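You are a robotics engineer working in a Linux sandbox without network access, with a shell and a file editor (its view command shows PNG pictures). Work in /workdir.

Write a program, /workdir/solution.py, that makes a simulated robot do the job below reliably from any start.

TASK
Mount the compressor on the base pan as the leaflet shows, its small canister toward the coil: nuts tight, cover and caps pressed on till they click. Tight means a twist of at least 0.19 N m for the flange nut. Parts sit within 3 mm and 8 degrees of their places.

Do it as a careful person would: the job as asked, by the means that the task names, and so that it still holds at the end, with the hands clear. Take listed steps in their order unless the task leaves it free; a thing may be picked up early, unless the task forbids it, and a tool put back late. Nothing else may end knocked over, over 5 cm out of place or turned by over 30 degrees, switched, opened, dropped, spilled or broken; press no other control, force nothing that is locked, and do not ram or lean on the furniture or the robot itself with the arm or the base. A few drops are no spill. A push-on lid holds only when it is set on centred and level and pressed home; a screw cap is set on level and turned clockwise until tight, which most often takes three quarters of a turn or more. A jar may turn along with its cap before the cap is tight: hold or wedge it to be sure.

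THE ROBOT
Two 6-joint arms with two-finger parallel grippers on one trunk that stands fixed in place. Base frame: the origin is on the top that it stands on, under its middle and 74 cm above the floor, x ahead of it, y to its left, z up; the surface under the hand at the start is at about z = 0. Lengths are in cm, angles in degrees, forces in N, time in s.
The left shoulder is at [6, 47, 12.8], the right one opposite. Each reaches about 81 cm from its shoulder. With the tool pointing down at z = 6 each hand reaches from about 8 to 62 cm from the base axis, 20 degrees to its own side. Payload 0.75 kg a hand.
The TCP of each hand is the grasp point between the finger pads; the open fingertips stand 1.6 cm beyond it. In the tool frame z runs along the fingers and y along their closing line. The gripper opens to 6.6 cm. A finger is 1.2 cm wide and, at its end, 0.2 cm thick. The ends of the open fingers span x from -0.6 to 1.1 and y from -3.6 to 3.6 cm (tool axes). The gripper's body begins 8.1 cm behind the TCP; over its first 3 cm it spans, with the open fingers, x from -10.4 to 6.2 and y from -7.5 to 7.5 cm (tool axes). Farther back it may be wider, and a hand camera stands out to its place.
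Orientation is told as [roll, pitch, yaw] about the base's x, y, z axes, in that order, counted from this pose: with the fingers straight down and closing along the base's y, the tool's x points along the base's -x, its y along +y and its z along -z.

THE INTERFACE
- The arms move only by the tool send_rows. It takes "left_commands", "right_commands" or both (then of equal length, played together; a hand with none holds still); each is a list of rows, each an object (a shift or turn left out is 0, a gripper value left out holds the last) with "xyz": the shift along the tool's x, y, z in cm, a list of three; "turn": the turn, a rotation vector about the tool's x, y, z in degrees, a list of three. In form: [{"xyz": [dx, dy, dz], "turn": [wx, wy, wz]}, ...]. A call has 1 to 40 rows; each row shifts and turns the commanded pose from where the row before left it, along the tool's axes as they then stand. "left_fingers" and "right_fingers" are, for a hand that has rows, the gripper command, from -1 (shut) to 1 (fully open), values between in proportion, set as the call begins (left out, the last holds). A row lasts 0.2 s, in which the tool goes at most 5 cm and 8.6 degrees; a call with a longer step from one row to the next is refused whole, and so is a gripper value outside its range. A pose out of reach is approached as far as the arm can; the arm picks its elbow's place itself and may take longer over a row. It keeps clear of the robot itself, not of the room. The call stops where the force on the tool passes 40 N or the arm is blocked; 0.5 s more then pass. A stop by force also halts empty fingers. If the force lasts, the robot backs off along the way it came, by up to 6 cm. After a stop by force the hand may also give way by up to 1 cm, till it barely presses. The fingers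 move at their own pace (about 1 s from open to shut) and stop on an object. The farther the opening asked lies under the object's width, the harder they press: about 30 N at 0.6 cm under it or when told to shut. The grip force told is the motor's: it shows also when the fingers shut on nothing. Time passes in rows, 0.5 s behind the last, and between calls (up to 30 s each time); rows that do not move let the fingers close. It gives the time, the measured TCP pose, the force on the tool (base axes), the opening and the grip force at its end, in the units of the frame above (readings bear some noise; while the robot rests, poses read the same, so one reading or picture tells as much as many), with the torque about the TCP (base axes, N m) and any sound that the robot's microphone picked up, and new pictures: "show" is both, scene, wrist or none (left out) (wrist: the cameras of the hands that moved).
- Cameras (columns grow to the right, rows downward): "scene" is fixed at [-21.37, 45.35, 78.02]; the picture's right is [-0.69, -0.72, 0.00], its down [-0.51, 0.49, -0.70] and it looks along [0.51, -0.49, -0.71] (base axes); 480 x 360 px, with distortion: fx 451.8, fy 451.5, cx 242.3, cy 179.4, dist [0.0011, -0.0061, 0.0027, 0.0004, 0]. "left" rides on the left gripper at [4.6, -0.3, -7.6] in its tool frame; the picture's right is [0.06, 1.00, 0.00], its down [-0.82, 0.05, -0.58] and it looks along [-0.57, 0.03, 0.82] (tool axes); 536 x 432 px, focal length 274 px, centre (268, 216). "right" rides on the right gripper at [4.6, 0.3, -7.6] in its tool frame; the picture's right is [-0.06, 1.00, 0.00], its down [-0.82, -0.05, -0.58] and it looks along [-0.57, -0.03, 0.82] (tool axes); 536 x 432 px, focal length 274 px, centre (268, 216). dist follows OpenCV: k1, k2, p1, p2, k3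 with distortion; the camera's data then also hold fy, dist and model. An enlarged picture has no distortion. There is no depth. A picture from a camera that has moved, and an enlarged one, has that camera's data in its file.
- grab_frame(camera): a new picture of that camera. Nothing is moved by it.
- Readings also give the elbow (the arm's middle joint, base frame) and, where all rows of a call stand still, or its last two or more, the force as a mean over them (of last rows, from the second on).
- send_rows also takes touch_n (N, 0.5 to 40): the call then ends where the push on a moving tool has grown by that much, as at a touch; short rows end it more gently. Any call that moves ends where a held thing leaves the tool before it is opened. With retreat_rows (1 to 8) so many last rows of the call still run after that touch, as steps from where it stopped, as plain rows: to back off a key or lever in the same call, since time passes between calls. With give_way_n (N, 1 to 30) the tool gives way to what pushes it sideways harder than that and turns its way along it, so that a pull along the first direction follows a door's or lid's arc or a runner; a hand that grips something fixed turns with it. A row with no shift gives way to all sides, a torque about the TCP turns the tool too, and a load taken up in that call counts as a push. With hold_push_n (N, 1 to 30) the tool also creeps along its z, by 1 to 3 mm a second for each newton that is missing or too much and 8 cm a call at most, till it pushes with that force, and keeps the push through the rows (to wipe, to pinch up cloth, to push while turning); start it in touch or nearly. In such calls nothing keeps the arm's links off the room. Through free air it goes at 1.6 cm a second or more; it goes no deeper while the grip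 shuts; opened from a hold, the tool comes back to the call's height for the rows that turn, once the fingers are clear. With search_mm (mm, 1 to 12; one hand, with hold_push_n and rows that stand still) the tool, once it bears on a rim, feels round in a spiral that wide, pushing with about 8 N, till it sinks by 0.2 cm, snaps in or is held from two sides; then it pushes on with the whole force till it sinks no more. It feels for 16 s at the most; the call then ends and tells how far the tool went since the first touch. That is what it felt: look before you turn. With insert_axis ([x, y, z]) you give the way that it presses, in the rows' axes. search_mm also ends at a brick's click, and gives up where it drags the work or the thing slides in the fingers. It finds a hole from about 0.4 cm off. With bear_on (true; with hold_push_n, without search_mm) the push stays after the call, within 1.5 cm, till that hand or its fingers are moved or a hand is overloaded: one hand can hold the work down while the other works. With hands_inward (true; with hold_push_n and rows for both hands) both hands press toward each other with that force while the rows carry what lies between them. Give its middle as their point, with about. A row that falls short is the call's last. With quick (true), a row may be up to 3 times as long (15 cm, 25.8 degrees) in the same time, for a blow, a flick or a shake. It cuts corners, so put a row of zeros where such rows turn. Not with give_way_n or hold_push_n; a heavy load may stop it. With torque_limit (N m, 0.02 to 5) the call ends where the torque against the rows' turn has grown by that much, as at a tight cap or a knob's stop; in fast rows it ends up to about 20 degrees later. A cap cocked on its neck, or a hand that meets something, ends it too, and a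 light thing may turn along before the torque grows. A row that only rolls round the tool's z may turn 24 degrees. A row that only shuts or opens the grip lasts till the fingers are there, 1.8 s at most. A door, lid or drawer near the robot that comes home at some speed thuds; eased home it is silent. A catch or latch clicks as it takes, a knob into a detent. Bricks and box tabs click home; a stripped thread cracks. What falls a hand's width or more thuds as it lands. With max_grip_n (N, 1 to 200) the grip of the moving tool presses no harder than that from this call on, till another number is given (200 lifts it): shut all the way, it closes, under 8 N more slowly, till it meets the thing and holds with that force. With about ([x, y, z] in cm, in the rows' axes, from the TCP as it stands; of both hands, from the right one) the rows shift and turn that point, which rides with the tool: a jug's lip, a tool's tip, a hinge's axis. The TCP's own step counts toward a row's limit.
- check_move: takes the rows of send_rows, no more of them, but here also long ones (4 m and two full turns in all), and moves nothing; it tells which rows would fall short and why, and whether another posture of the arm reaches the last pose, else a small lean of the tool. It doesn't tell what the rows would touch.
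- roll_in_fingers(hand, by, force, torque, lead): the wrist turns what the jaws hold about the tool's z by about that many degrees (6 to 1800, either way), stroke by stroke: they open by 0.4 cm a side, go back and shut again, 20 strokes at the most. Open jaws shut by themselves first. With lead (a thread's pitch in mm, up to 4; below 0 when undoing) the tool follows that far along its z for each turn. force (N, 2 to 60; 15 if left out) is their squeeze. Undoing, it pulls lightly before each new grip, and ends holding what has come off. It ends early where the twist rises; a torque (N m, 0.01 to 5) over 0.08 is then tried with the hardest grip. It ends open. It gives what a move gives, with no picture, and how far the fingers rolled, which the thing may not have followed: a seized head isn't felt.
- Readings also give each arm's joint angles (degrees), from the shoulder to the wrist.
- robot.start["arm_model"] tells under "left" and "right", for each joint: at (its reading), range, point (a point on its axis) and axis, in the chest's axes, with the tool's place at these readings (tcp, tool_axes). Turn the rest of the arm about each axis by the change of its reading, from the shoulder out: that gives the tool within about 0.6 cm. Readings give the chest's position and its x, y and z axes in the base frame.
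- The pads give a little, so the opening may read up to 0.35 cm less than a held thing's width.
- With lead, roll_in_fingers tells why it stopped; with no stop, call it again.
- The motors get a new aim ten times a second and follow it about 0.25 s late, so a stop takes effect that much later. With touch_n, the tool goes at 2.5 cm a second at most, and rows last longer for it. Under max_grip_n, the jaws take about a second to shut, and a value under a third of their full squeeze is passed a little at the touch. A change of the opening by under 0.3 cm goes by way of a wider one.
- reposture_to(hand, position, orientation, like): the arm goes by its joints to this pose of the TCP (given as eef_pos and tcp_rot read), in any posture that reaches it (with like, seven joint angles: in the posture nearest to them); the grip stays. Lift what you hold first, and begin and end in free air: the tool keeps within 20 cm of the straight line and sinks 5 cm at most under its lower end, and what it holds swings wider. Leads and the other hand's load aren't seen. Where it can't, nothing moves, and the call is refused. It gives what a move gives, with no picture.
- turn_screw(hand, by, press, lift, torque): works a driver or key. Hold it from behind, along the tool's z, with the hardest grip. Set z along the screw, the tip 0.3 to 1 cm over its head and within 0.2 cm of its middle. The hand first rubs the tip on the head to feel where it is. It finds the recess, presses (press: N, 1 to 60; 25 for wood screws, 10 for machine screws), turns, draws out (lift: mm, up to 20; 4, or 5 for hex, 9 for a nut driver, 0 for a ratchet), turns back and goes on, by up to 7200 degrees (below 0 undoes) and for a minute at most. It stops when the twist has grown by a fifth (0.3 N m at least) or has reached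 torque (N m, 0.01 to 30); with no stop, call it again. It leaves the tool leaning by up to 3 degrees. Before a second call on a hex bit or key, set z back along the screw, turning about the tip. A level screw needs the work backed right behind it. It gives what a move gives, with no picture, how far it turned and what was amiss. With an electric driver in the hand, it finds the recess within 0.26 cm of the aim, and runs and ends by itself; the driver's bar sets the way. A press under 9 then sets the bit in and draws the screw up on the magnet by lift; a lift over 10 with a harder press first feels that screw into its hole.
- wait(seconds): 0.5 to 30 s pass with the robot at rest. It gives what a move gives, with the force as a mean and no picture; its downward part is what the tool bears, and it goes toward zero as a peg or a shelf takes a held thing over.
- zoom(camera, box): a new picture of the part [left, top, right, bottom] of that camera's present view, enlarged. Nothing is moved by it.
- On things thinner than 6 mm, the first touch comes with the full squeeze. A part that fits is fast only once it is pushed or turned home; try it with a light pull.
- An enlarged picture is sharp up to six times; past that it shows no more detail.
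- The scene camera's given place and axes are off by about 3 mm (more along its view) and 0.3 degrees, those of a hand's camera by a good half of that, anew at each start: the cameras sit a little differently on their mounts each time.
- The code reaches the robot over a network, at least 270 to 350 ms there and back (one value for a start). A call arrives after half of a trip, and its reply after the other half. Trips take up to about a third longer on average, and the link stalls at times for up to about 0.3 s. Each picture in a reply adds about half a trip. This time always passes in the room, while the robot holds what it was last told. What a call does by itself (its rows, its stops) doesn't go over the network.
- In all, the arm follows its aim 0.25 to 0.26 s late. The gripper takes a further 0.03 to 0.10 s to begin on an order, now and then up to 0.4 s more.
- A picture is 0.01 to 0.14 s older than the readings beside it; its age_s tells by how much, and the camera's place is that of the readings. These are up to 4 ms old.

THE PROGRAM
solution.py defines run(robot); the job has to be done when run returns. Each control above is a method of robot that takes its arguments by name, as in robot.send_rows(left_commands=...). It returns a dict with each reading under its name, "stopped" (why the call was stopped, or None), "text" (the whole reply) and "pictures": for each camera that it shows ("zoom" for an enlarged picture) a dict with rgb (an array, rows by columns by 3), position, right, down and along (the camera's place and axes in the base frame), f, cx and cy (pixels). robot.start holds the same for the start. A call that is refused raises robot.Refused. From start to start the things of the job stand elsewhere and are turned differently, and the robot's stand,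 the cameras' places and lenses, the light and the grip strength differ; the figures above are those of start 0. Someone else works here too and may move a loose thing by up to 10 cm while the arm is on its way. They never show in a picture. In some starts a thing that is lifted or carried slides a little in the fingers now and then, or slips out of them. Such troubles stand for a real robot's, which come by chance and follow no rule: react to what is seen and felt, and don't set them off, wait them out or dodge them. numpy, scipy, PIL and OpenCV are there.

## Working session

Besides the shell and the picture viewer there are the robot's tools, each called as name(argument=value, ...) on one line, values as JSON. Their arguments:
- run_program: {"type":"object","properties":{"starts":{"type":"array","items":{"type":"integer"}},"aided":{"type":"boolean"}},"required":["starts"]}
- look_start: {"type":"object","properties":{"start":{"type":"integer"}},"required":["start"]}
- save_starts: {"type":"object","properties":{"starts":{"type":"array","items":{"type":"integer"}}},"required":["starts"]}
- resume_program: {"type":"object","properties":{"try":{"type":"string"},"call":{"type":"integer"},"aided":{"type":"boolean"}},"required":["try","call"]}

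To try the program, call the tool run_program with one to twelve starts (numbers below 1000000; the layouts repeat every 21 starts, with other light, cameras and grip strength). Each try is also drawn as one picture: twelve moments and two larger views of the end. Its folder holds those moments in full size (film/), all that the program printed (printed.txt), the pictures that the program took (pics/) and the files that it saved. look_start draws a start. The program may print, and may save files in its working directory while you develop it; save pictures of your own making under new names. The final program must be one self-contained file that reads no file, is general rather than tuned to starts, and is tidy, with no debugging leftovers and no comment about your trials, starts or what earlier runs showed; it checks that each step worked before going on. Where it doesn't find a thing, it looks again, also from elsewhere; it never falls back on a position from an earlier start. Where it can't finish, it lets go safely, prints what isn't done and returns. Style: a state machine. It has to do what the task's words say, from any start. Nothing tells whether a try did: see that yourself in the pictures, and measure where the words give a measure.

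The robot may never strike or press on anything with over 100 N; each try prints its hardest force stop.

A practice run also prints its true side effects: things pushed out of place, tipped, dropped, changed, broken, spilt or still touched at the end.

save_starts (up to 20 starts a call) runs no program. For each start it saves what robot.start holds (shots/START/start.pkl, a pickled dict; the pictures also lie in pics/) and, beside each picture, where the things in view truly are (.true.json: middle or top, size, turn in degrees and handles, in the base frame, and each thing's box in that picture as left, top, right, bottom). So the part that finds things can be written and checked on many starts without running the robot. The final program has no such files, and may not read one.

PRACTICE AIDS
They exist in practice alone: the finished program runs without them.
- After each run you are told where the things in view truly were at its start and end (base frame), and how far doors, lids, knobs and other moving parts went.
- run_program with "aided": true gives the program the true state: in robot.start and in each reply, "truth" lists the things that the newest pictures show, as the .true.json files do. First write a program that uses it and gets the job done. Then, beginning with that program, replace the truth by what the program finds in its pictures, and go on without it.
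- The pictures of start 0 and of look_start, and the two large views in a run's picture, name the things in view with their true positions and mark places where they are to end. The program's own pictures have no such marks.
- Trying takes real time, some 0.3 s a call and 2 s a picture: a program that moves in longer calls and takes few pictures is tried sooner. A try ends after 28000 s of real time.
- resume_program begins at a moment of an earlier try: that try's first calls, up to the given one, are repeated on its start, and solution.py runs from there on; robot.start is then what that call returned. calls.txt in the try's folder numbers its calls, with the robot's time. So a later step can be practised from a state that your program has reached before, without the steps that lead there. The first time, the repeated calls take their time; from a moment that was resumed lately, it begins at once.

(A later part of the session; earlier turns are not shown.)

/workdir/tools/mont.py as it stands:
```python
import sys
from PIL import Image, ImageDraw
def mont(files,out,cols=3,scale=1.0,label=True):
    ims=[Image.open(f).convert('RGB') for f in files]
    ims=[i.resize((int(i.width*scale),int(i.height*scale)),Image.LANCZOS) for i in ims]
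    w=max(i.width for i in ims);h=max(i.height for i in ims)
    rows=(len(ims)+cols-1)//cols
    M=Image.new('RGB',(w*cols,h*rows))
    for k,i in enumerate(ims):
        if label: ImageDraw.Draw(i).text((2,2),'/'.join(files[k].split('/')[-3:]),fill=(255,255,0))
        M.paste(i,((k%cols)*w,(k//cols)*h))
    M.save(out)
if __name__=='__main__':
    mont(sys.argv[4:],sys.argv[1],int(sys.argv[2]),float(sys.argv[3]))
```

```bash
cd /workdir; cat runs/003*/printed.txt; head -5 runs/003*/calls.txt
```

```text
2.3.5 1.16.1 4.12.0 3.13.15 (main, Aug  5 2026, 12:25:43) [GCC 15.3.0]
zero 0.9 [30.39, 28.78, 29.5] [0.6, 1.0, -0.1] [36.7, -8.5, 0.0, 86.7, 0.1, 102.9, 36.5] [-0.6, 0.5, -0.3] 6.62 None 0.39
time_s: 0.9
left_eef_pos: [30.39, 28.78, 29.5]
left_tcp_rot: [0.6, 1.0, -0.1]
left_force: [-0.6, 0.5, -0.3]
left_mean force: [-0.3, -0.09, 0.21]
left_torque: [0.1, -0.02, 0.03]
left_gripper_width: 6.62
left_grip_force: 0.1
left_joint angles: [36.7, -8.5, 0.0, 86.7, 0.1, 102.9, 36.5]
left_elbow: [7.24, 46.0, 43.28]
right_eef_pos: [39.52, -46.98, 20.23]
right_tcp_rot: [-0.1, 1.0, 0.4]
right_force: [-0.1, -0.5, -0.1]
right_mean force: [1.9, 0.07, 1.0]
right_torque: [-0.02, -0.08, 0.01]
right_gripper_width: 6.61
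right_grip_force: 0.0
right_joint angles: [0.1, -3.7, 0.0, 99.3, -0.1, 85.5, -0.3]
right_elbow: [9.96, -47.12, 43.08]
left joints allow a turn about the tool's z of: [210.0, -130.0]
chest position: [-0.01, 0.02, 12.8]
chest axes: [[1.0, 0.0, 0.0], [0.0, 1.0, 0.0], [0.0, 0.0, 1.0]]
['stopped', 'text', 'time_s', 'left_eef_pos', 'left_tcp_rot', 'left_force', 'left_mean force', 'left_torque', 'left_gripper_width', 'left_grip_force', 'left_joint angles', 'left_elbow', 'right_eef_pos', 'right_tcp_rot', 'right_force', 'right_mean force', 'right_torque', 'right_gripper_width', 'right_grip_force', 'right_joint angles', 'right_elbow', "left joints allow a turn about the tool's z of", 'chest position', 'chest axes', 'truth', 'pictures']
zero 2.1 [30.39, 28.78, 29.5] [0.6, 1.0, -0.1] [36.7, -8.5, 0.0, 86.7, 0.1, 102.9, 36.5] [0.4, -0.5, -0.1] 6.62 None 0.43
zero 3.1 [30.39, 28.78, 29.5] [0.6, 1.0, -0.1] [36.7, -8.5, 0.0, 86.7, 0.1, 102.9, 36.5] [0.4, -0.6, 0.1] 6.62 None 0.39
x+.1 4.2 [30.39, 28.78, 29.5] [0.6, 1.0, -0.1] [36.7, -8.5, 0.0, 86.8, 0.1, 102.9, 36.5] [2.2, -1.7, 1.8] 6.62 None 0.43
x+.1 5.3 [30.39, 28.78, 29.49] [0.6, 1.0, -0.1] [36.7, -8.5, 0.0, 86.8, 0.1, 102.9, 36.5] [2.7, -0.8, 2.8] 6.62 None 0.4
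x+.1 6.3 [30.38, 28.79, 29.48] [0.6, 1.0, -0.1] [36.7, -8.5, 0.0, 86.8, 0.2, 102.9, 36.5] [5.3, -2.0, 4.7] 6.62 None 0.64
x+.1 7.4 [30.37, 28.8, 29.47] [0.6, 1.0, -0.1] [36.7, -8.5, 0.0, 86.8, 0.2, 102.9, 36.5] [5.7, -3.7, 3.8] 6.62 None 0.4
x+.1 8.4 [30.29, 28.73, 29.43] [0.6, 1.0, -0.1] [36.8, -8.5, 0.0, 86.9, 0.2, 102.9, 36.7] [5.7, -3.7, 3.5] 6.62 None 0.42
x+.1 9.5 [30.16, 28.77, 29.42] [0.6, 1.1, -0.1] [37.0, -8.8, 0.0, 87.2, 0.2, 102.9, 36.9] [6.7, -3.1, 4.3] 6.62 None 0.4
x+.1 10.5 [30.13, 28.79, 29.41] [0.7, 1.1, -0.1] [37.0, -8.8, 0.0, 87.3, 0.2, 102.9, 36.9] [5.9, -4.4, 3.8] 6.62 None 0.42
x+.1 11.6 [30.02, 28.78, 29.39] [0.7, 1.1, -0.1] [37.1, -8.9, 0.0, 87.4, 0.2, 102.9, 37.0] [7.6, -3.1, 4.2] 6.62 None 0.63
x+.1 12.7 [29.95, 28.82, 29.41] [0.7, 1.1, -0.1] [37.1, -9.1, 0.0, 87.6, 0.2, 102.9, 37.0] [6.3, -4.5, 4.7] 6.62 None 0.43
x+.1 13.8 [29.79, 28.81, 29.43] [0.6, 1.1, -0.1] [37.3, -9.3, 0.0, 87.7, 0.2, 102.9, 37.2] [6.7, -4.0, 4.8] 6.62 None 0.42
x-.1 14.8 [29.76, 28.8, 29.43] [0.6, 1.1, -0.1] [37.3, -9.4, 0.0, 87.8, 0.2, 102.9, 37.3] [4.4, -3.7, 1.7] 6.62 None 0.41
x-.1 15.9 [29.75, 28.8, 29.43] [0.6, 1.1, -0.1] [37.4, -9.4, 0.0, 87.8, 0.2, 102.9, 37.3] [2.1, -0.1, 0.8] 6.62 None 0.4
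x-.1 16.9 [29.75, 28.8, 29.43] [0.6, 1.1, -0.1] [37.4, -9.4, 0.0, 87.8, 0.2, 102.9, 37.3] [1.4, -1.2, 0.9] 6.62 None 0.63
x-.1 18.0 [29.75, 28.8, 29.43] [0.6, 1.1, -0.1] [37.4, -9.4, 0.0, 87.8, 0.2, 102.9, 37.3] [-0.9, -0.3, -1.5] 6.62 None 0.41
x-.1 19.0 [29.75, 28.8, 29.44] [0.6, 1.1, -0.1] [37.4, -9.4, 0.0, 87.8, 0.2, 102.9, 37.3] [-3.8, 0.9, -2.9] 6.62 None 0.45
x-.1 20.1 [29.78, 28.8, 29.44] [0.6, 1.0, -0.1] [37.3, -9.4, 0.0, 87.8, 0.2, 102.8, 37.2] [-1.9, 0.8, -0.9] 6.62 None 0.41
x-.1 21.2 [29.8, 28.8, 29.43] [0.6, 1.0, -0.1] [37.3, -9.3, 0.0, 87.7, 0.2, 102.8, 37.2] [-4.6, 2.1, -3.0] 6.62 None 0.51
x-.1 22.2 [29.94, 28.84, 29.36] [0.7, 1.1, -0.1] [37.1, -9.2, 0.0, 87.7, 0.2, 102.8, 37.0] [-5.3, 3.2, -5.7] 6.62 None 0.65
x-.1 23.3 [29.99, 28.8, 29.34] [0.7, 1.2, -0.1] [37.1, -9.0, 0.0, 87.6, 0.2, 102.8, 37.0] [-5.0, 3.1, -4.4] 6.62 None 0.41
x-.1 24.3 [30.11, 28.83, 29.3] [0.8, 1.3, -0.1] [36.9, -8.8, 0.0, 87.5, 0.2, 102.8, 36.8] [-5.6, 3.1, -4.8] 6.62 None 0.42
x-.1 25.4 [30.24, 28.81, 29.31] [0.7, 1.2, -0.1] [36.8, -8.6, 0.0, 87.2, 0.2, 102.8, 36.6] [-6.3, 3.0, -6.1] 6.62 None 0.45
x-.1 26.5 [30.33, 28.74, 29.37] [0.7, 1.2, -0.1] [36.8, -8.4, 0.0, 86.9, 0.2, 102.9, 36.6] [-6.1, 2.7, -5.9] 6.62 None 0.42
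x-.1 27.6 [30.41, 28.79, 29.41] [0.7, 1.2, -0.2] [36.6, -8.3, 0.0, 86.7, 0.2, 103.0, 36.4] [-5.8, 4.1, -5.9] 6.62 None 0.74
x-.1 28.6 [30.54, 28.78, 29.37] [0.7, 1.2, -0.2] [36.5, -8.1, 0.0, 86.6, 0.2, 103.0, 36.3] [-6.1, 2.6, -5.5] 6.62 None 0.47
z+.2 29.7 [30.61, 28.73, 29.39] [0.6, 1.0, -0.2] [36.5, -8.1, 0.0, 86.5, 0.2, 102.8, 36.3] [-2.5, 0.5, -2.0] 6.62 None 0.46
z+.2 30.8 [30.74, 28.65, 29.32] [0.3, 0.7, -0.2] [36.5, -8.1, 0.0, 86.6, 0.2, 102.2, 36.3] [1.7, -2.1, 3.6] 6.62 None 0.44
z+.2 31.8 [30.75, 28.63, 29.1] [0.4, 0.8, -0.2] [36.4, -8.1, 0.0, 87.1, 0.2, 101.9, 36.2] [2.7, -2.4, 4.7] 6.62 None 0.41
z+.2 32.9 [30.77, 28.65, 28.93] [0.4, 0.8, -0.2] [36.4, -8.1, 0.0, 87.4, 0.2, 101.6, 36.2] [2.1, -2.8, 4.6] 6.62 None 0.69
z+.2 34.0 [30.82, 28.63, 28.73] [0.4, 0.8, -0.2] [36.4, -8.1, 0.0, 87.8, 0.2, 101.2, 36.2] [3.0, -3.1, 4.1] 6.62 None 0.43
z+.2 35.1 [30.86, 28.63, 28.53] [0.4, 0.8, -0.2] [36.4, -8.1, 0.0, 88.2, 0.2, 100.8, 36.2] [2.6, -3.5, 3.8] 6.62 None 0.44
z+.2 36.1 [30.87, 28.63, 28.17] [0.5, 0.9, -0.2] [36.4, -8.1, 0.0, 88.9, 0.2, 100.3, 36.2] [3.5, -3.1, 3.7] 6.62 None 0.44
z+.2 37.2 [30.82, 28.65, 27.94] [0.6, 1.1, -0.2] [36.4, -8.1, 0.0, 89.3, 0.2, 100.0, 36.1] [4.9, -4.0, 3.8] 6.62 None 0.42
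z-.2 38.2 [30.78, 28.68, 27.93] [0.7, 1.2, -0.2] [36.3, -8.1, 0.0, 89.3, 0.2, 100.2, 36.1] [0.0, -1.4, -1.2] 6.62 None 0.63
z-.2 39.3 [30.69, 28.75, 27.96] [0.9, 1.5, -0.2] [36.3, -8.1, 0.0, 89.3, 0.2, 100.5, 36.1] [-1.4, 0.2, -3.0] 6.62 None 0.41
z-.2 40.3 [30.68, 28.79, 28.09] [0.9, 1.5, -0.2] [36.3, -8.1, 0.0, 89.1, 0.2, 100.8, 36.1] [-3.0, 1.8, -5.3] 6.62 None 0.41
z-.2 41.4 [30.65, 28.8, 28.33] [0.9, 1.5, -0.2] [36.3, -8.1, 0.0, 88.6, 0.2, 101.2, 36.1] [-3.0, 1.7, -6.5] 6.62 None 0.44
z-.2 42.5 [30.63, 28.82, 28.52] [0.9, 1.5, -0.2] [36.3, -8.1, 0.0, 88.2, 0.2, 101.6, 36.1] [-3.6, 1.5, -4.7] 6.62 None 0.45
z-.2 43.5 [30.6, 28.84, 28.77] [0.8, 1.4, -0.2] [36.3, -8.1, 0.0, 87.8, 0.2, 102.0, 36.1] [-3.7, 3.3, -4.8] 6.62 None 0.63
z-.2 44.6 [30.63, 28.82, 29.05] [0.7, 1.2, -0.2] [36.3, -8.1, 0.0, 87.2, 0.2, 102.4, 36.1] [-5.4, 3.1, -5.1] 6.62 None 0.38
z-.2 45.6 [30.61, 28.85, 29.36] [0.6, 1.2, -0.2] [36.3, -8.1, 0.0, 86.6, 0.2, 102.9, 36.1] [-4.1, 3.9, -6.3] 6.62 None 0.37
z-.2 46.7 [30.62, 28.83, 29.53] [0.6, 1.2, -0.2] [36.3, -8.0, 0.0, 86.2, 0.2, 103.2, 36.1] [-6.4, 2.9, -6.0] 6.62 None 0.38
z-.2 47.8 [30.62, 28.83, 29.75] [0.7, 1.2, -0.2] [36.3, -7.9, 0.0, 85.7, 0.2, 103.6, 36.1] [-5.0, 4.0, -5.3] 6.62 None 0.38
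rz+1 48.8 [30.67, 28.88, 29.73] [0.9, 1.2, -0.7] [36.3, -7.8, 0.0, 85.6, 0.0, 103.8, 35.5] [-5.0, 5.2, -6.1] 6.62 None 0.59
rz+1 49.9 [30.65, 28.84, 29.74] [0.7, 1.3, -2.0] [36.3, -7.8, 0.0, 85.5, 0.1, 103.8, 34.3] [-3.7, 2.2, -2.9] 6.62 None 0.37
rz+1 51.3 [30.74, 28.84, 29.75] [0.7, 1.0, -2.8] [36.3, -7.8, 0.0, 85.5, 0.0, 103.6, 33.5] [-2.2, 1.5, -2.9] 6.62 None 0.46
rz+1 52.3 [30.67, 28.82, 29.79] [0.6, 1.2, -3.8] [36.3, -7.8, 0.0, 85.5, 0.2, 103.8, 32.5] [-3.2, 2.4, -4.2] 6.62 None 0.38
rz+1 53.4 [30.71, 28.81, 29.79] [0.6, 1.1, -4.8] [36.3, -7.8, 0.0, 85.4, 0.1, 103.7, 31.4] [-2.8, 2.0, -4.1] 6.62 None 0.39
rz+1 54.6 [30.72, 28.87, 29.81] [0.7, 1.1, -5.6] [36.3, -7.8, 0.0, 85.4, 0.0, 103.8, 30.7] [-3.9, 2.0, -4.0] 6.62 None 0.62
ry+1 55.7 [30.57, 28.8, 29.75] [0.7, 2.0, -6.1] [36.3, -7.5, 0.0, 85.2, 0.4, 104.4, 30.2] [-6.1, 2.5, -5.1] 6.62 None 0.37
ry+1 56.7 [30.56, 28.86, 29.8] [0.7, 2.9, -6.1] [35.9, -7.0, 0.0, 84.6, 0.9, 105.3, 29.9] [-6.5, 1.9, -5.2] 6.62 None 0.37
ry+1 57.9 [30.55, 28.76, 29.76] [0.6, 3.9, -6.1] [35.7, -6.4, 0.0, 84.1, 1.5, 106.1, 29.9] [-5.6, 3.3, -7.4] 6.62 None 0.39
ry+1 58.9 [30.61, 28.84, 29.77] [0.7, 5.0, -6.0] [35.2, -5.8, 0.0, 83.5, 2.0, 107.0, 29.7] [-5.7, 3.6, -6.4] 6.62 None 0.41
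ry+1 60.0 [30.54, 28.81, 29.83] [0.6, 5.8, -6.0] [35.0, -5.3, 0.0, 82.9, 2.4, 107.9, 29.6] [-5.8, 2.6, -5.7] 6.62 None 0.59
ry+1 61.0 [30.55, 28.76, 29.75] [0.7, 7.0, -6.0] [34.8, -4.6, 0.0, 82.4, 2.9, 108.7, 29.5] [-5.9, 3.6, -5.5] 6.62 None 0.36
y-10 62.9 [29.79, 19.14, 29.61] [0.9, 6.9, -6.0] [47.4, 7.0, 0.0, 68.3, 4.1, 110.4, 42.5] [-5.2, 7.1, -5.9] 6.62 None 0.68
zero 64.8 [29.84, 19.06, 29.63] [0.9, 6.8, -6.0] [47.4, 7.2, 0.0, 68.1, 4.2, 110.4, 42.6] [-5.7, 6.4, -6.3] 6.62 None 0.63
y+10 66.7 [30.94, 28.45, 29.78] [0.5, 7.1, -5.9] [34.8, -3.6, 0.0, 81.1, 3.1, 109.0, 29.6] [6.6, -4.8, 4.4] 6.62 None 0.91
zero 69.3 [30.85, 28.48, 29.78] [0.6, 7.3, -5.9] [34.7, -3.7, 0.0, 81.3, 3.1, 109.1, 29.6] [3.7, -4.2, 1.7] 0.0 None 1.29
time_s: 69.3
left_eef_pos: [30.85, 28.48, 29.78]
left_tcp_rot: [0.6, 7.3, -5.9]
left_force: [3.7, -4.2, 1.7]
left_mean force: [4.08, -3.85, 3.16]
left_torque: [-0.04, -0.1, 0.13]
left_gripper_width: 0.0
left_grip_force: 21.3
left_joint angles: [34.7, -3.7, 0.0, 81.3, 3.1, 109.1, 29.6]
left_elbow: [9.16, 44.8, 43.43]
right_eef_pos: [39.54, -46.99, 20.23]
right_tcp_rot: [-0.2, 1.1, 0.4]
right_force: [-0.5, 0.1, 0.2]
right_mean force: [-0.19, 0.0, -0.12]
right_torque: [0.0, -0.03, 0.01]
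right_gripper_width: 6.61
right_grip_force: 0.1
right_joint angles: [0.1, -3.6, 0.0, 99.2, -0.2, 85.6, -0.3]
right_elbow: [10.02, -47.14, 42.88]
left joints allow a turn about the tool's z of: [200.0, -140.0]
chest position: [-0.01, 0.02, 12.8]
chest axes: [[1.0, 0.0, 0.0], [0.0, 1.0, 0.0], [0.0, 0.0, 1.0]]
{'stopped': None, 'text': 'left hand would fall short: row 1 (row 1: joint 5 at its end (1 is at the shoulder); short by 22.2 cm and 0.0 degrees; no clear posture reaches the last pose from here)', 'left hand would fall short': 'row 1 (row 1: joint 5 at its end (1 is at the shoulder); short by 22.2 cm and 0.0 degrees; no clear posture reaches the last pose from here)', 'truth': [{'name': 'compressor', 'centre': [38.5, 27.5, 6.4], 'size': [12.6, 13.1, 12.8], 'yaw': 152.0, 'tilt': 0, 'foot_top_z': [0.0, 12.8]}, {'name': 'rubber grommet', 'centre': [27.0, -42.8, 0.8], 'size': [2.4, 2.3, 1.6], 'yaw': 110.0, 'tilt': 0, 'foot_top_z': [0.0, 1.6]}, {'name': 'rubber grommet', 'centre': [17.5, -2.9, 0.8], 'size': [2.4, 2.3, 1.6], 'yaw': -34.0, 'tilt': 0, 'foot_top_z': [0.0, 1.6]}, {'name': 'rubber grommet', 'centre': [18.1, -37.2, 0.8], 'size': [2.4, 2.3, 1.6], 'yaw': -156.0, 'tilt': 0, 'foot_top_z': [0.0, 1.6]}, {'name': 'overload protector', 'centre': [5.7, 9.2, 0.7], 'size': [1.5, 1.5, 1.4], 'yaw': -12.0, 'tilt': 0, 'foot_top_z': [0.0, 1.4]}, {'name': 'flange nut', 'centre': [31.7, -24.2, 0.5], 'size': [1.8, 1.7, 1.0], 'yaw': -59.0, 'tilt': 0, 'foot_top_z': [0.0, 1.0]}, {'name': 'flange nut', 'centre': [47.3, -3.6, 0.5], 'size': [1.8, 1.7, 1.0], 'yaw': -6.0, 'tilt': 0, 'foot_top_z': [0.0, 1.0]}, {'name': 'terminal cover', 'centre': [16.1, 5.2, 1.2], 'size': [4.9, 3.0, 2.4], 'yaw': 95.0, 'tilt': 0, 'foot_top_z': [0.0, 2.4]}, {'name': 'red pipe cap', 'centre': [22.9, 19.3, 0.8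], 'size': [1.4, 1.4, 1.5], 'yaw': -128.0, 'tilt': 0, 'foot_top_z': [0.0, 1.5]}, {'name': 'blue pipe cap', 'centre': [23.7, 32.9, 0.8], 'size': [1.6, 1.6, 1.5], 'yaw': 119.0, 'tilt': 0, 'foot_top_z': [0.0, 1.5]}, {'name': 'nut driver', 'centre': [33.0, -39.0, 9.3], 'size': [3.0, 3.0, 17.2], 'yaw': -90.0, 'tilt': 0, 'foot_top_z': [0.7, 17.9]}, {'name': 'base pan', 'centre': [31.0, 0.0, 3.9], 'size': [24.0, 20.0, 7.8], 'yaw': -90.0, 'tilt': 0, 'foot_top_z': [0.0, 7.8]}], 'pictures': {}}
1 0.9 s send_rows
2 2.1 s send_rows
3 3.1 s send_rows
4 4.2 s send_rows
5 5.3 s send_rows
```

```bash
cd /workdir; ls runs/003*/pics; cat runs/003*/pics/*61*.json | head -c 1500; python3 tools/mont.py tmp/m.png 3 1 runs/003*/pics/0[0-9][1-9]_left.png shots/{1,5,12,16,17}/pics/000_right.png
```

```text
000_left.json
000_left.png
000_right.json
000_right.png
000_scene.json
000_scene.png
073_left.json
073_left.pngcat: 'runs/003*/pics/*61*.json': No such file or directory
```

View /workdir/tmp/m.png

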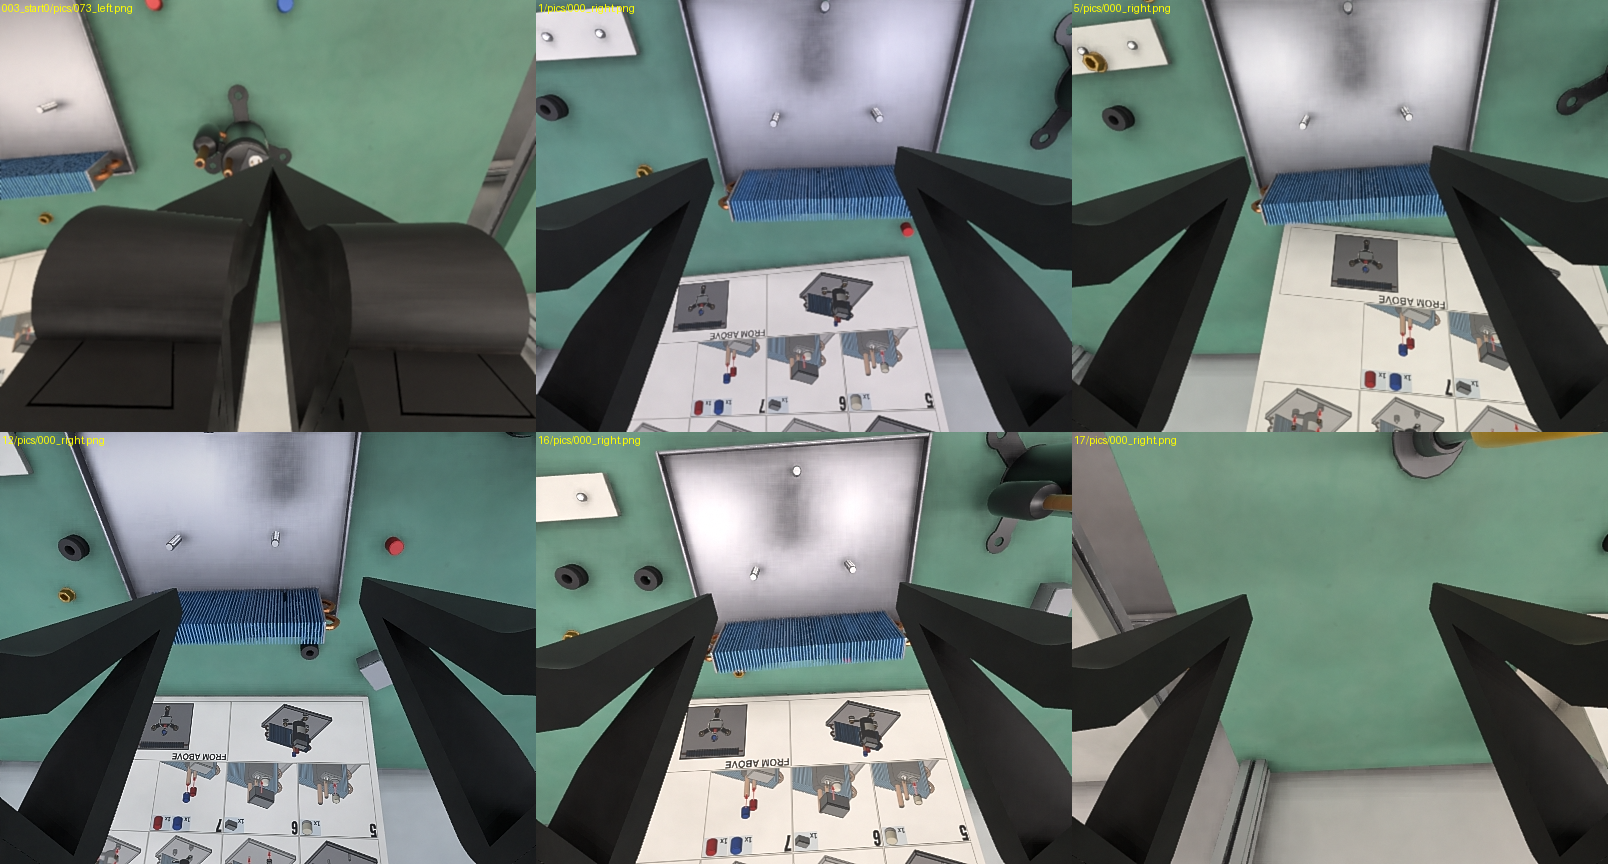

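```bash
cd /workdir; mkdir -p exp src; python3 - <<'E'
import json,collections
S=collections.defaultdict(set)
for s in range(20):
    for c in ['scene','left','right']:
        for t in json.load(open(f'shots/{s}/pics/000_{c}.true.json'))['things']:
            S[t['name']].add((tuple(t['size']),tuple(t['foot_top_z']),t['tilt'],tuple(k for k in t if k not in('name','centre','size','yaw','tilt','foot_top_z','box'))))
for k,v in S.items(): print(k,v)
E
cat > exp/lib0.py <<'E'
import numpy as np, pickle, time
from scipy.spatial.transform import Rotation as Ro
DOWN=np.diag([-1.,1,-1])
def rx(a): return Ro.from_euler('x',a,degrees=True).as_matrix()
def ry(a): return Ro.from_euler('y',a,degrees=True).as_matrix()
def rz(a): return Ro.from_euler('z',a,degrees=True).as_matrix()
def rvec(R): return Ro.from_matrix(R).as_rotvec(degrees=True)
def rmat(v): return Ro.from_rotvec(v,degrees=True).as_matrix()
def wrap(a): return (a+180)%360-180
L1,L2,L3,OFF=30.594,30.0,19.97,11.31
SH={'left':np.array([6,47,12.8]),'right':np.array([6,-47,12.8])}
def fk(h,q):
    A=rz(q[0]); e=SH[h]+A@ry(q[1]+OFF)@[0,0,L1]
    F=A@ry(q[1]+q[2]); w=e+F@[0,0,L2]
    R=F@rz(q[3])@ry(q[4])@rz(q[5])
    return w+R@[0,0,L3],R
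def ik(h,p,R):
    w=np.asarray(p)-R[:,2]*L3-SH[h]
    az=np.degrees(np.arctan2(w[1],w[0])); r=np.hypot(w[0],w[1]); d=np.linalg.norm(w)
    c=(d*d-L1*L1-L2*L2)/(2*L1*L2)
    if c>1: return None
    b=np.arccos(c)
    a=np.arctan2(r,w[2])-np.arctan2(L2*np.sin(b),L1+L2*np.cos(b))
    q1=np.degrees(a)-OFF; q2=np.degrees(b)+OFF
    W=(rz(az)@ry(q1+q2)).T@R
    q4=np.degrees(np.arccos(W[2,2])); q3=np.degrees(np.arctan2(W[1,2],W[0,2])); q5=np.degrees(np.arctan2(W[2,1],-W[2,0]))
    return np.array([az,q1,q2,q3,q4,q5])
def qread(r,h):
    q=np.array(r[h+'_joint angles'])[[0,1,3,4,5,6]]
    return q*([-1,1,1,-1,1,-1] if h=='left' else 1)
def pose(r,h):
    return np.array(r[h+'_eef_pos']),Ro.from_euler('xyz',r[h+'_tcp_rot'],degrees=True).as_matrix()@DOWN
def aim(h,p,twist=0,lean=0):
    d=np.asarray(p)-SH[h]; az=np.degrees(np.arctan2(d[1],d[0]))
    return rz(az)@ry(-lean)@DOWN@rz(twist)
class Rb:
    def __init__(s,robot):
        s.robot=robot; s.r=robot.start; s.log=[]; s.cmd={h:pose(s.r,h) for h in SH}; s.n=0
    def rec(s,tag,r,**k):
        s.n+=1
        s.log.append(dict(tag=tag,n=s.n,r=r,state={a:b for a,b in s.r.items() if a!='pictures'},cmd=dict(s.cmd),**k))
    def save(s): pickle.dump(s.log,open('log.pkl','wb'))
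    def path(s,h,poses,tag='',**k):
        rows=[];p,R=s.cmd[h]
        for p2,R2 in poses:
            rows.append({'xyz':[float(x) for x in R.T@(p2-p)],'turn':[float(x) for x in rvec(R.T@R2)]});p,R=p2,R2
        for i in range(0,len(rows),40):
            s.r=s.robot.send_rows(**{h+'_commands':rows[i:i+40]},**k)
            s.cmd[h]=(p,R); s.rec(tag,s.r,h=h)
            if s.r['stopped']:
                print('STOP',tag,s.r['stopped']); s.cmd[h]=pose(s.r,h); break
        return s.r
    def joints(s,h,q,tag='',**k):
        q0=ik(h,*s.cmd[h]); n=1
        while True:
            P=[fk(h,q0+(q-q0)*t) for t in np.linspace(0,1,n+1)]
            if all(np.linalg.norm(a[0]-b[0])<3.5 and np.linalg.norm(rvec(a[1].T@b[1]))<8.3 for a,b in zip(P,P[1:])): break
            n+=1+n//4
        return s.path(h,P[1:],tag,**k)
    def go(s,h,p,R,tag='',**k):
        q=ik(h,np.array(p,float),R)
        return s.joints(h,q,tag,**k)
    def line(s,h,p,R=None,step=1.,tag='',**k):
        p0,R0=s.cmd[h]; R=R0 if R is None else R; p=np.array(p,float); v=rvec(R0.T@R)
        n=int(max(np.linalg.norm(p-p0)/step,np.linalg.norm(v)/8))+1
        return s.path(h,[(p0+(p-p0)*t,R0@rmat(v*t)) for t in np.linspace(0,1,n+1)[1:]],tag,**k)
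    def grab(s,c,tag=''):
        r=s.robot.grab_frame(camera=c); s.rec(tag,r,cam=c); return r['pictures'][c]
    def zoom(s,c,box,tag=''):
        r=s.robot.zoom(camera=c,box=[int(b) for b in box]); s.rec(tag,r,cam=c); return r['pictures']['zoom']
def proj(pic,P):
    d=np.asarray(P,float)-pic['position']; z=d@pic['along']
    return np.stack([pic['cx']+pic['f']*(d@pic['right'])/z,pic['cy']+pic['f']*(d@pic['down'])/z],-1)
E
cat > exp/e1.py <<'E'
def look(h,target,dist,twist,lean):
    # pose so that the target lies in the upper middle of the picture
    R=aim(h,target,twist,lean)
    d=np.array([-np.sin(np.radians(14)),0,np.cos(np.radians(14))])
    p=np.array(target)-R@(np.array([4.6,0,-7.6])+d*dist)
    return p,R
def run(robot):
    b=Rb(robot)
    try:
        for h in ['left','right']:
            home=ik(h,*b.cmd[h])
            if h=='right':
                b.line(h,[36,-47,30]); home=ik(h,*b.cmd[h])
            for tw,le,dist in [(0,0,36),(0,20,38),(60,20,38),(120,20,38),(165,20,38),(165,35,40),(90,10,36),(-60,20,38),(-120,20,38),(-165,20,38),(-90,5,30),(0,10,28),(90,10,28)]:
                p,R=look(h,[29,0,0],dist,tw,le)
                q=ik(h,p,R)
                if q is None or q[4]>124 or q[2]<25: print('skip',tw,le,q); continue
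                r=b.go(h,p,R,'go'); 
                print(h,tw,le,np.round(p,1),np.round(q,2),np.round(ik(h,*pose(r,h))-q,2),np.round(qread(r,h)-ik(h,*pose(r,h)),2))
                b.path(h,[b.cmd[h]]*2,'cal',show='wrist')
            b.joints(h,home)
    finally: b.save()
E
cat exp/lib0.py exp/e1.py > solution.py
python3 - <<'E'
import sys; sys.path.insert(0,'.')
from solution import *
for s in [0,1,5]:
  st=pickle.load(open(f'shots/{s}/start.pkl','rb'))
  for h in SH:
    print(np.round(ik(h,*pose(st,h)),2),qread(st,h), st['arm_model'][h]['at'], st['arm_model'][h]['point'][1])
for h in SH:
  for tw,le,dist in [(0,0,36),(0,20,38),(60,20,38),(120,20,38),(165,20,38),(165,35,40),(90,10,36),(-60,20,38),(-120,20,38),(-165,20,38),(-90,5,30),(0,10,28),(90,10,28)]:
    p,R=look(h,[29,0,0],dist,tw,le); q=ik(h,p,R); print(np.round(p,1),q if q is None else np.round(q))
E
```

```text
compressor {((12.6, 13.1, 12.8), (0.0, 12.8), 0, ())}
rubber grommet {((2.4, 2.3, 1.6), (0.0, 1.6), 0, ())}
overload protector {((1.5, 1.5, 1.4), (0.0, 1.4), 0, ())}
flange nut {((1.8, 1.7, 1.0), (0.0, 1.0), 0, ()), ((1.8, 1.7, 1.0), (0.8, 1.8), 0, ())}
terminal cover {((4.9, 3.0, 2.4), (0.0, 2.4), 0, ())}
red pipe cap {((1.4, 1.4, 1.5), (0.0, 1.5), 0, ())}
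blue pipe cap {((1.6, 1.6, 1.5), (0.0, 1.5), 0, ())}
nut driver {((3.0, 3.0, 17.2), (0.6, 17.9), 1, ()), ((3.0, 3.0, 17.2), (0.7, 17.9), 0, ())}
base pan {((24.0, 20.0, 7.8), (0.0, 7.8), 0, ())}
leaflet {((42.0, 19.3, 26.5), (0.0, 26.5), 0, ())}
[-3.6670e+01 -8.5900e+00  8.6840e+01 -6.0000e-02  1.0283e+02 -3.6580e+01] [-36.7  -8.5  86.7  -0.  102.9 -36.5] [36.69, -8.48, 0.0, 86.75, 0.05, 102.88, 36.53] [6.0, 47.0, 0.0]
[ 0.1  -3.73 99.33 -0.11 85.49 -0.29] [ 0.1 -3.7 99.3 -0.1 85.5 -0.3] [0.12, -3.67, 0.0, 99.27, -0.14, 85.49, -0.33] [6.0, -47.0, 0.0]
[-2.283e+01 -6.100e-01  8.369e+01 -6.000e-02  9.809e+01 -2.283e+01] [-22.8  -0.4  83.5  -0.1  98.2 -22.8] [22.84, -0.44, 0.0, 83.49, 0.13, 98.19, 22.75] [6.0, 47.0, 0.0]
[6.3510e+01 3.7250e+01 3.4720e+01 8.0000e-02 1.0942e+02 6.3030e+01] [6.350e+01 3.720e+01 3.480e+01 1.000e-01 1.093e+02 6.300e+01] [63.52, 37.23, 0.0, 34.81, 0.11, 109.31, 63.03] [6.0, -47.0, 0.0]
[-3.105e+01 -2.610e+00  9.337e+01  5.000e-02  9.032e+01 -3.095e+01] [-31.   -2.5  93.2  -0.   90.4 -30.9] [31.02, -2.51, 0.0, 93.25, 0.01, 90.35, 30.87] [6.0, 47.0, 0.0]
[6.4090e+01 4.4440e+01 2.1390e+01 5.0000e-02 1.1542e+02 6.3510e+01] [6.410e+01 4.460e+01 2.110e+01 1.000e-01 1.156e+02 6.350e+01] [64.08, 44.61, 0.0, 21.1, 0.11, 115.56, 63.53] [6.0, -47.0, 0.0]
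[27.2  3.7 27.3] [-64.  31.  35.   0. 114.   0.]
[22.7 12.9 25.9] [-64.  -9.  97.  -0.  73.   0.]
[27.2 12.7 26.7] [-57.  -4.  90.  -2.  75.  67.]
[29.1  8.8 28.3] [-58.   4.  76.  -2.  79. 126.]
[27.5  5.8 29. ] [-62.   8.  70.  -1.  82. 167.]
[24.1 13.  28.4] [-61. -17. 104.  -2.  58. 168.]
[30.6  6.1 26.9] [-59.  18.  58.  -1.  94.  95.]
[20.1  9.2 26.7] [-71.  -4.  90.   2.  75. -67.]
[22.   5.3 28.3] [ -70.    4.   76.    2.   79. -126.]
[25.4  4.7 29. ] [ -66.    8.   70.    1.   82. -167.]
[25.8  0.5 21.4] [-67.  27.  54.   0.  94. -93.]
[26.6  5.  18.9] [-64.  15.  79.  -0.  77.   0.]
[29.5  4.  19.3] [-61.  19.  71.  -0.  80.  93.]
[27.2 -3.7 27.3] [ 64.  31.  35.   0. 114.  -0.]
[ 22.7 -12.9  25.9] [64. -9. 97.  0. 73. -0.]
[20.1 -9.2 26.7] [71. -4. 90. -2. 75. 67.]
[22.  -5.3 28.3] [ 70.   4.  76.  -2.  79. 126.]
[25.4 -4.7 29. ] [ 66.   8.  70.  -1.  82. 167.]
[ 21.7 -11.9  28.4] [ 67. -17. 104.  -2.  58. 168.]
[23.2 -2.5 26.9] [69. 18. 58. -1. 94. 95.]
[ 27.2 -12.7  26.7] [ 57.  -4.  90.   2.  75. -67.]
[29.1 -8.8 28.3] [  58.    4.   76.    2.   79. -126.]
[27.5 -5.8 29. ] [  62.    8.   70.    1.   82. -167.]
[30.6 -2.9 21.4] [ 61.  27.  54.   0.  94. -93.]
[26.6 -5.  18.9] [64. 15. 79.  0. 77. -0.]
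[25.6 -2.1 19.3] [67. 19. 71. -0. 80. 93.]
```

run_program(starts=[0,8], aided=true)

```text
start 0: the program ran to its end; ended at 123 s after 55 calls; force stops 0; side effects: none; picture: runs/004_start0/film.png
truly, at the start (base frame, cm): compressor middle [38.5, 27.5, 6.4], turned 152.0 degrees; rubber grommet middle [27.0, -42.8, 0.8], turned 110.0 degrees; rubber grommet middle [17.5, -2.9, 0.8], turned -34.0 degrees; rubber grommet middle [18.1, -37.2, 0.8], turned -156.0 degrees; overload protector middle [5.7, 9.2, 0.7], turned -12.0 degrees; flange nut middle [31.7, -24.2, 0.5], turned -59.0 degrees; flange nut middle [47.3, -3.6, 0.5], turned -6.0 degrees; terminal cover middle [16.1, 5.2, 1.2], turned 95.0 degrees; red pipe cap middle [22.9, 19.3, 0.8], turned -128.0 degrees; blue pipe cap middle [23.7, 32.9, 0.8], turned 119.0 degrees; nut driver middle [33.0, -39.0, 9.3], turned -90.0 degrees; base pan middle [31.0, 0.0, 3.9], turned -90.0 degrees
truly, at the end (base frame, cm): compressor middle [38.5, 27.5, 6.4], turned 152.0 degrees; rubber grommet middle [27.0, -42.8, 0.8], turned 110.0 degrees; rubber grommet middle [17.5, -2.9, 0.8], turned -34.0 degrees; rubber grommet middle [18.1, -37.2, 0.8], turned -156.0 degrees; overload protector middle [5.7, 9.2, 0.7], turned -12.0 degrees; flange nut middle [31.7, -24.2, 0.5], turned -59.0 degrees; flange nut middle [47.3, -3.6, 0.5], turned -6.0 degrees; flange nut middle [45.1, -10.4, 0.5], turned -61.0 degrees; terminal cover middle [16.1, 5.2, 1.2], turned 95.0 degrees; red pipe cap middle [22.9, 19.3, 0.8], turned -128.0 degrees; blue pipe cap middle [23.7, 32.9, 0.8], turned 119.0 degrees; nut driver middle [33.0, -39.0, 9.3], turned -90.0 degrees; base pan middle [31.0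, 0.0, 3.9], turned -90.0 degrees
 -65.64    8.4    69.7     0.59   81.91 -166.7 ] [-0.6  -0.04  0.59  0.62  0.29  0.34] [-0.06  0.05  0.01 -0.01 -0.1   0.06]
left -90 5 [25.8  0.5 21.4] [-67.05  27.43  53.63   0.27  93.94 -93.09] [ 0.14  0.05  0.44  0.51  0.14 -0.51] [ 0.01  0.01 -0.07  0.02  0.01  0.01]
left 0 10 [26.6  5.  18.9] [-63.92  14.61  78.75  -0.    76.64   0.  ] [-0.47  1.31 -0.61  0.58  0.4  -0.52] [-0.    0.18 -0.25  0.02  0.16  0.02]
left 90 10 [29.5  4.  19.3] [-61.19  19.16  71.28  -0.48  79.57  92.78] [-0.34  0.18  0.3   0.43  0.4  -0.58] [ 0.02  0.06 -0.09  0.05  0.03  0.09]
right 0 0 [27.2 -3.7 27.3] [ 63.92  31.31  35.14   0.   113.55  -0.  ] [ 0.38  0.04  1.17 -1.08 -0.3   0.28] [-0.01  0.15 -0.21  0.08  0.05 -0.08]
right 0 20 [ 22.7 -12.9  25.9] [63.92 -9.07 96.52  0.   72.54 -0.  ] [ 0.93  1.1  -0.49 -1.41  0.7   0.84] [ 0.04  0.07 -0.14  0.01  0.06 -0.04]
right 60 20 [20.1 -9.2 26.7] [70.73 -4.45 90.04 -2.41 74.56 67.04] [ 0.43 -0.04  1.23 -1.08 -0.34  0.1 ] [-0.06  0.09 -0.16  0.09  0.07 -0.04]
right 120 20 [22.  -5.3 28.3] [ 69.96   4.31  76.5   -2.1   79.3  126.06] [ 1.1  -0.05  1.17 -1.33 -0.11  0.04] [-0.06  0.04 -0.07  0.13 -0.09 -0.2 ]
right 165 20 [25.4 -4.7 29. ] [ 65.64   8.4   69.7   -0.59  81.91 166.7 ] [ 0.98  0.03  1.01 -1.28 -0.06 -0.29] [ 0.08  0.08 -0.01 -0.03 -0.15  0.09]
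right 165 35 [ 21.7 -11.9  28.4] [ 66.71 -16.83 103.99  -1.89  57.89 168.29] [ 0.47  1.1  -0.41 -1.4   0.64  0.56] [ 0.02  0.03 -0.08 -0.12 -0.03  0.05]
right 90 10 [23.2 -2.5 26.9] [69.25 18.45 57.62 -0.93 93.97 95.18] [ 0.25 -0.09  1.51 -1.17 -0.39  0.84] [ 0.01  0.04 -0.03  0.09  0.01 -0.11]
right -60 20 [ 27.2 -12.7  26.7] [ 57.12  -4.45  90.04   2.41  74.56 -67.04] [ 0.96  0.6   0.46 -1.34 -0.26  0.99] [ 0.03  0.15 -0.2   0.03  0.1  -0.05]
right -120 20 [29.1 -8.8 28.3] [  57.89    4.31   76.5     2.1    79.3  -126.06] [ 0.18 -0.16  1.17 -1.17 -0.19  0.86] [ 0.03  0.05 -0.16 -0.03  0.09 -0.1 ]
right -165 20 [27.5 -5.8 29. ] [  62.21    8.4    69.7     0.59   81.91 -166.7 ] [ 0.25 -0.15  1.23 -1.14 -0.25  0.83] [ 0.04  0.06 -0.03 -0.05 -0.06 -0.04]
right -90 5 [30.6 -2.9 21.4] [ 60.8   27.43  53.63   0.27  93.94 -93.09] [ 0.76 -0.03  1.1  -1.04 -0.23 -0.26] [ 0.04  0.09 -0.13 -0.03 -0.01 -0.04]
right 0 10 [26.6 -5.  18.9] [63.92 14.61 78.75  0.   76.64 -0.  ] [-0.01  1.53 -0.26 -1.09  0.33 -0.03] [-0.02  0.07 -0.09 -0.01  0.13 -0.07]
right 90 10 [25.6 -2.1 19.3] [66.66 19.16 71.28 -0.48 79.57 92.78] [ 0.06 -0.    1.08 -1.14 -0.12 -0.08] [-0.03  0.14 -0.16  0.13  0.05 -0.1 ]

start 8: the program ran to its end; ended at 118 s after 55 calls; force stops 0; side effects: none; picture: runs/004_start8/film.png
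truly, at the start (base frame, cm): compressor middle [29.0, 24.8, 6.4], turned -174.0 degrees; rubber grommet middle [14.2, -3.3, 0.8], turned -8.0 degrees; rubber grommet middle [13.5, -29.0, 0.8], turned 123.0 degrees; rubber grommet middle [9.4, -18.3, 0.8], turned -144.0 degrees; overload protector middle [18.1, 41.0, 0.7], turned 86.0 degrees; flange nut middle [30.8, -20.0, 0.5], turned -156.0 degrees; flange nut middle [30.9, -33.8, 0.5], turned -163.0 degrees; flange nut middle [17.3, -17.1, 0.5], turned 56.0 degrees; terminal cover middle [11.5, 13.4, 1.2], turned -146.0 degrees; red pipe cap middle [36.8, 38.2, 0.8], turned -4.0 degrees; blue pipe cap middle [31.7, 42.9, 0.8], turned 107.0 degrees; nut driver middle [33.0, -39.0, 9.3], turned -90.0 degrees; base pan middle [31.0, 0.0, 3.9], turned -90.0 degrees; leaflet middle [61.0, -10.7, 13.3], turned -81.0 degrees
truly, at the end (base frame, cm): compressor middle [29.0, 24.8, 6.4], turned -174.0 degrees; rubber grommet middle [14.2, -3.3, 0.8], turned -8.0 degrees; rubber grommet middle [13.5, -29.0, 0.8], turned 123.0 degrees; rubber grommet middle [9.4, -18.3, 0.8], turned -144.0 degrees; overload protector middle [18.1, 41.0, 0.7], turned 86.0 degrees; flange nut middle [30.8, -20.0, 0.5], turned -156.0 degrees; flange nut middle [17.3, -17.1, 0.5], turned 56.0 degrees; terminal cover middle [11.5, 13.4, 1.2], turned -146.0 degrees; blue pipe cap middle [31.7, 42.9, 0.8], turned 107.0 degrees; nut driver middle [33.0, -39.0, 9.3], turned -90.0 degrees; base pan middle [31.0, 0.0, 3.9], turned -90.0 degrees
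 -65.64    8.4    69.7     0.59   81.91 -166.7 ] [-0.51 -0.17  0.52  0.64  0.25  0.41] [-0.05  0.07 -0.03  0.07 -0.06 -0.01]
left -90 5 [25.8  0.5 21.4] [-67.05  27.43  53.63   0.27  93.94 -93.09] [ 0.2   0.09  0.25  0.49  0.49 -0.35] [ 0.04  0.08 -0.18 -0.06  0.07  0.14]
left 0 10 [26.6  5.  18.9] [-63.92  14.61  78.75  -0.    76.64   0.  ] [-0.36  1.13 -0.51  0.52  0.49 -0.79] [-0.02  0.17 -0.15 -0.02  0.07  0.09]
left 90 10 [29.5  4.  19.3] [-61.19  19.16  71.28  -0.48  79.57  92.78] [-0.29  0.06  0.26  0.4   0.37 -0.43] [-0.02  0.09 -0.14 -0.02  0.06  0.05]
right 0 0 [27.2 -3.7 27.3] [ 63.92  31.31  35.14   0.   113.55  -0.  ] [ 0.59 -0.12  1.56 -0.97 -0.44  0.04] [-0.02  0.11 -0.2  -0.03  0.09 -0.04]
right 0 20 [ 22.7 -12.9  25.9] [63.92 -9.07 96.52  0.   72.54 -0.  ] [ 0.48  0.94 -0.05 -1.05  0.21  0.31] [-0.    0.12 -0.17 -0.05  0.05 -0.01]
right 60 20 [20.1 -9.2 26.7] [70.73 -4.45 90.04 -2.41 74.56 67.04] [ 0.38 -0.09  1.2  -1.01 -0.04 -0.03] [-0.01  0.14 -0.14  0.02 -0.02 -0.11]
right 120 20 [22.  -5.3 28.3] [ 69.96   4.31  76.5   -2.1   79.3  126.06] [ 0.8   0.01  1.21 -1.07 -0.01  0.02] [ 0.05  0.08 -0.11 -0.03  0.01 -0.08]
right 165 20 [25.4 -4.7 29. ] [ 65.64   8.4   69.7   -0.59  81.91 166.7 ] [ 0.83  0.13  0.97 -1.28  0.02 -0.06] [ 0.03  0.08 -0.07 -0.02 -0.03 -0.04]
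right 165 35 [ 21.7 -11.9  28.4] [ 66.71 -16.83 103.99  -1.89  57.89 168.29] [ 0.69  1.04 -0.44 -1.33  0.87  0.69] [ 0.   -0.01 -0.06  0.02 -0.06  0.03]
right 90 10 [23.2 -2.5 26.9] [69.25 18.45 57.62 -0.93 93.97 95.18] [ 0.3  -0.24  1.66 -1.07 -0.5   0.81] [-0.05  0.09 -0.18 -0.    0.03  0.01]
right -60 20 [ 27.2 -12.7  26.7] [ 57.12  -4.45  90.04   2.41  74.56 -67.04] [ 0.81  0.9   0.07 -1.19 -0.02  1.04] [ 0.07  0.15 -0.2  -0.02  0.16  0.  ]
right -120 20 [29.1 -8.8 28.3] [  57.89    4.31   76.5     2.1    79.3  -126.06] [ 0.29 -0.02  0.84 -1.01  0.18  0.7 ] [ 0.02  0.01 -0.04  0.01 -0.08 -0.04]
right -165 20 [27.5 -5.8 29. ] [  62.21    8.4    69.7     0.59   81.91 -166.7 ] [ 0.19 -0.21  1.41 -1.03 -0.4   0.77] [-0.    0.11 -0.11  0.03 -0.01 -0.07]
right -90 5 [30.6 -2.9 21.4] [ 60.8   27.43  53.63   0.27  93.94 -93.09] [ 0.48  0.    1.08 -0.94 -0.24 -0.23] [ 0.02  0.06 -0.11 -0.03 -0.   -0.08]
right 0 10 [26.6 -5.  18.9] [63.92 14.61 78.75  0.   76.64 -0.  ] [-0.06  1.25  0.11 -0.96  0.04 -0.21] [-0.07  0.15 -0.17  0.06  0.02 -0.09]
right 90 10 [25.6 -2.1 19.3] [66.66 19.16 71.28 -0.48 79.57 92.78] [ 0.03  0.16  0.93 -0.94  0.06 -0.03] [ 0.01  0.08 -0.01  0.03 -0.03 -0.06]
```

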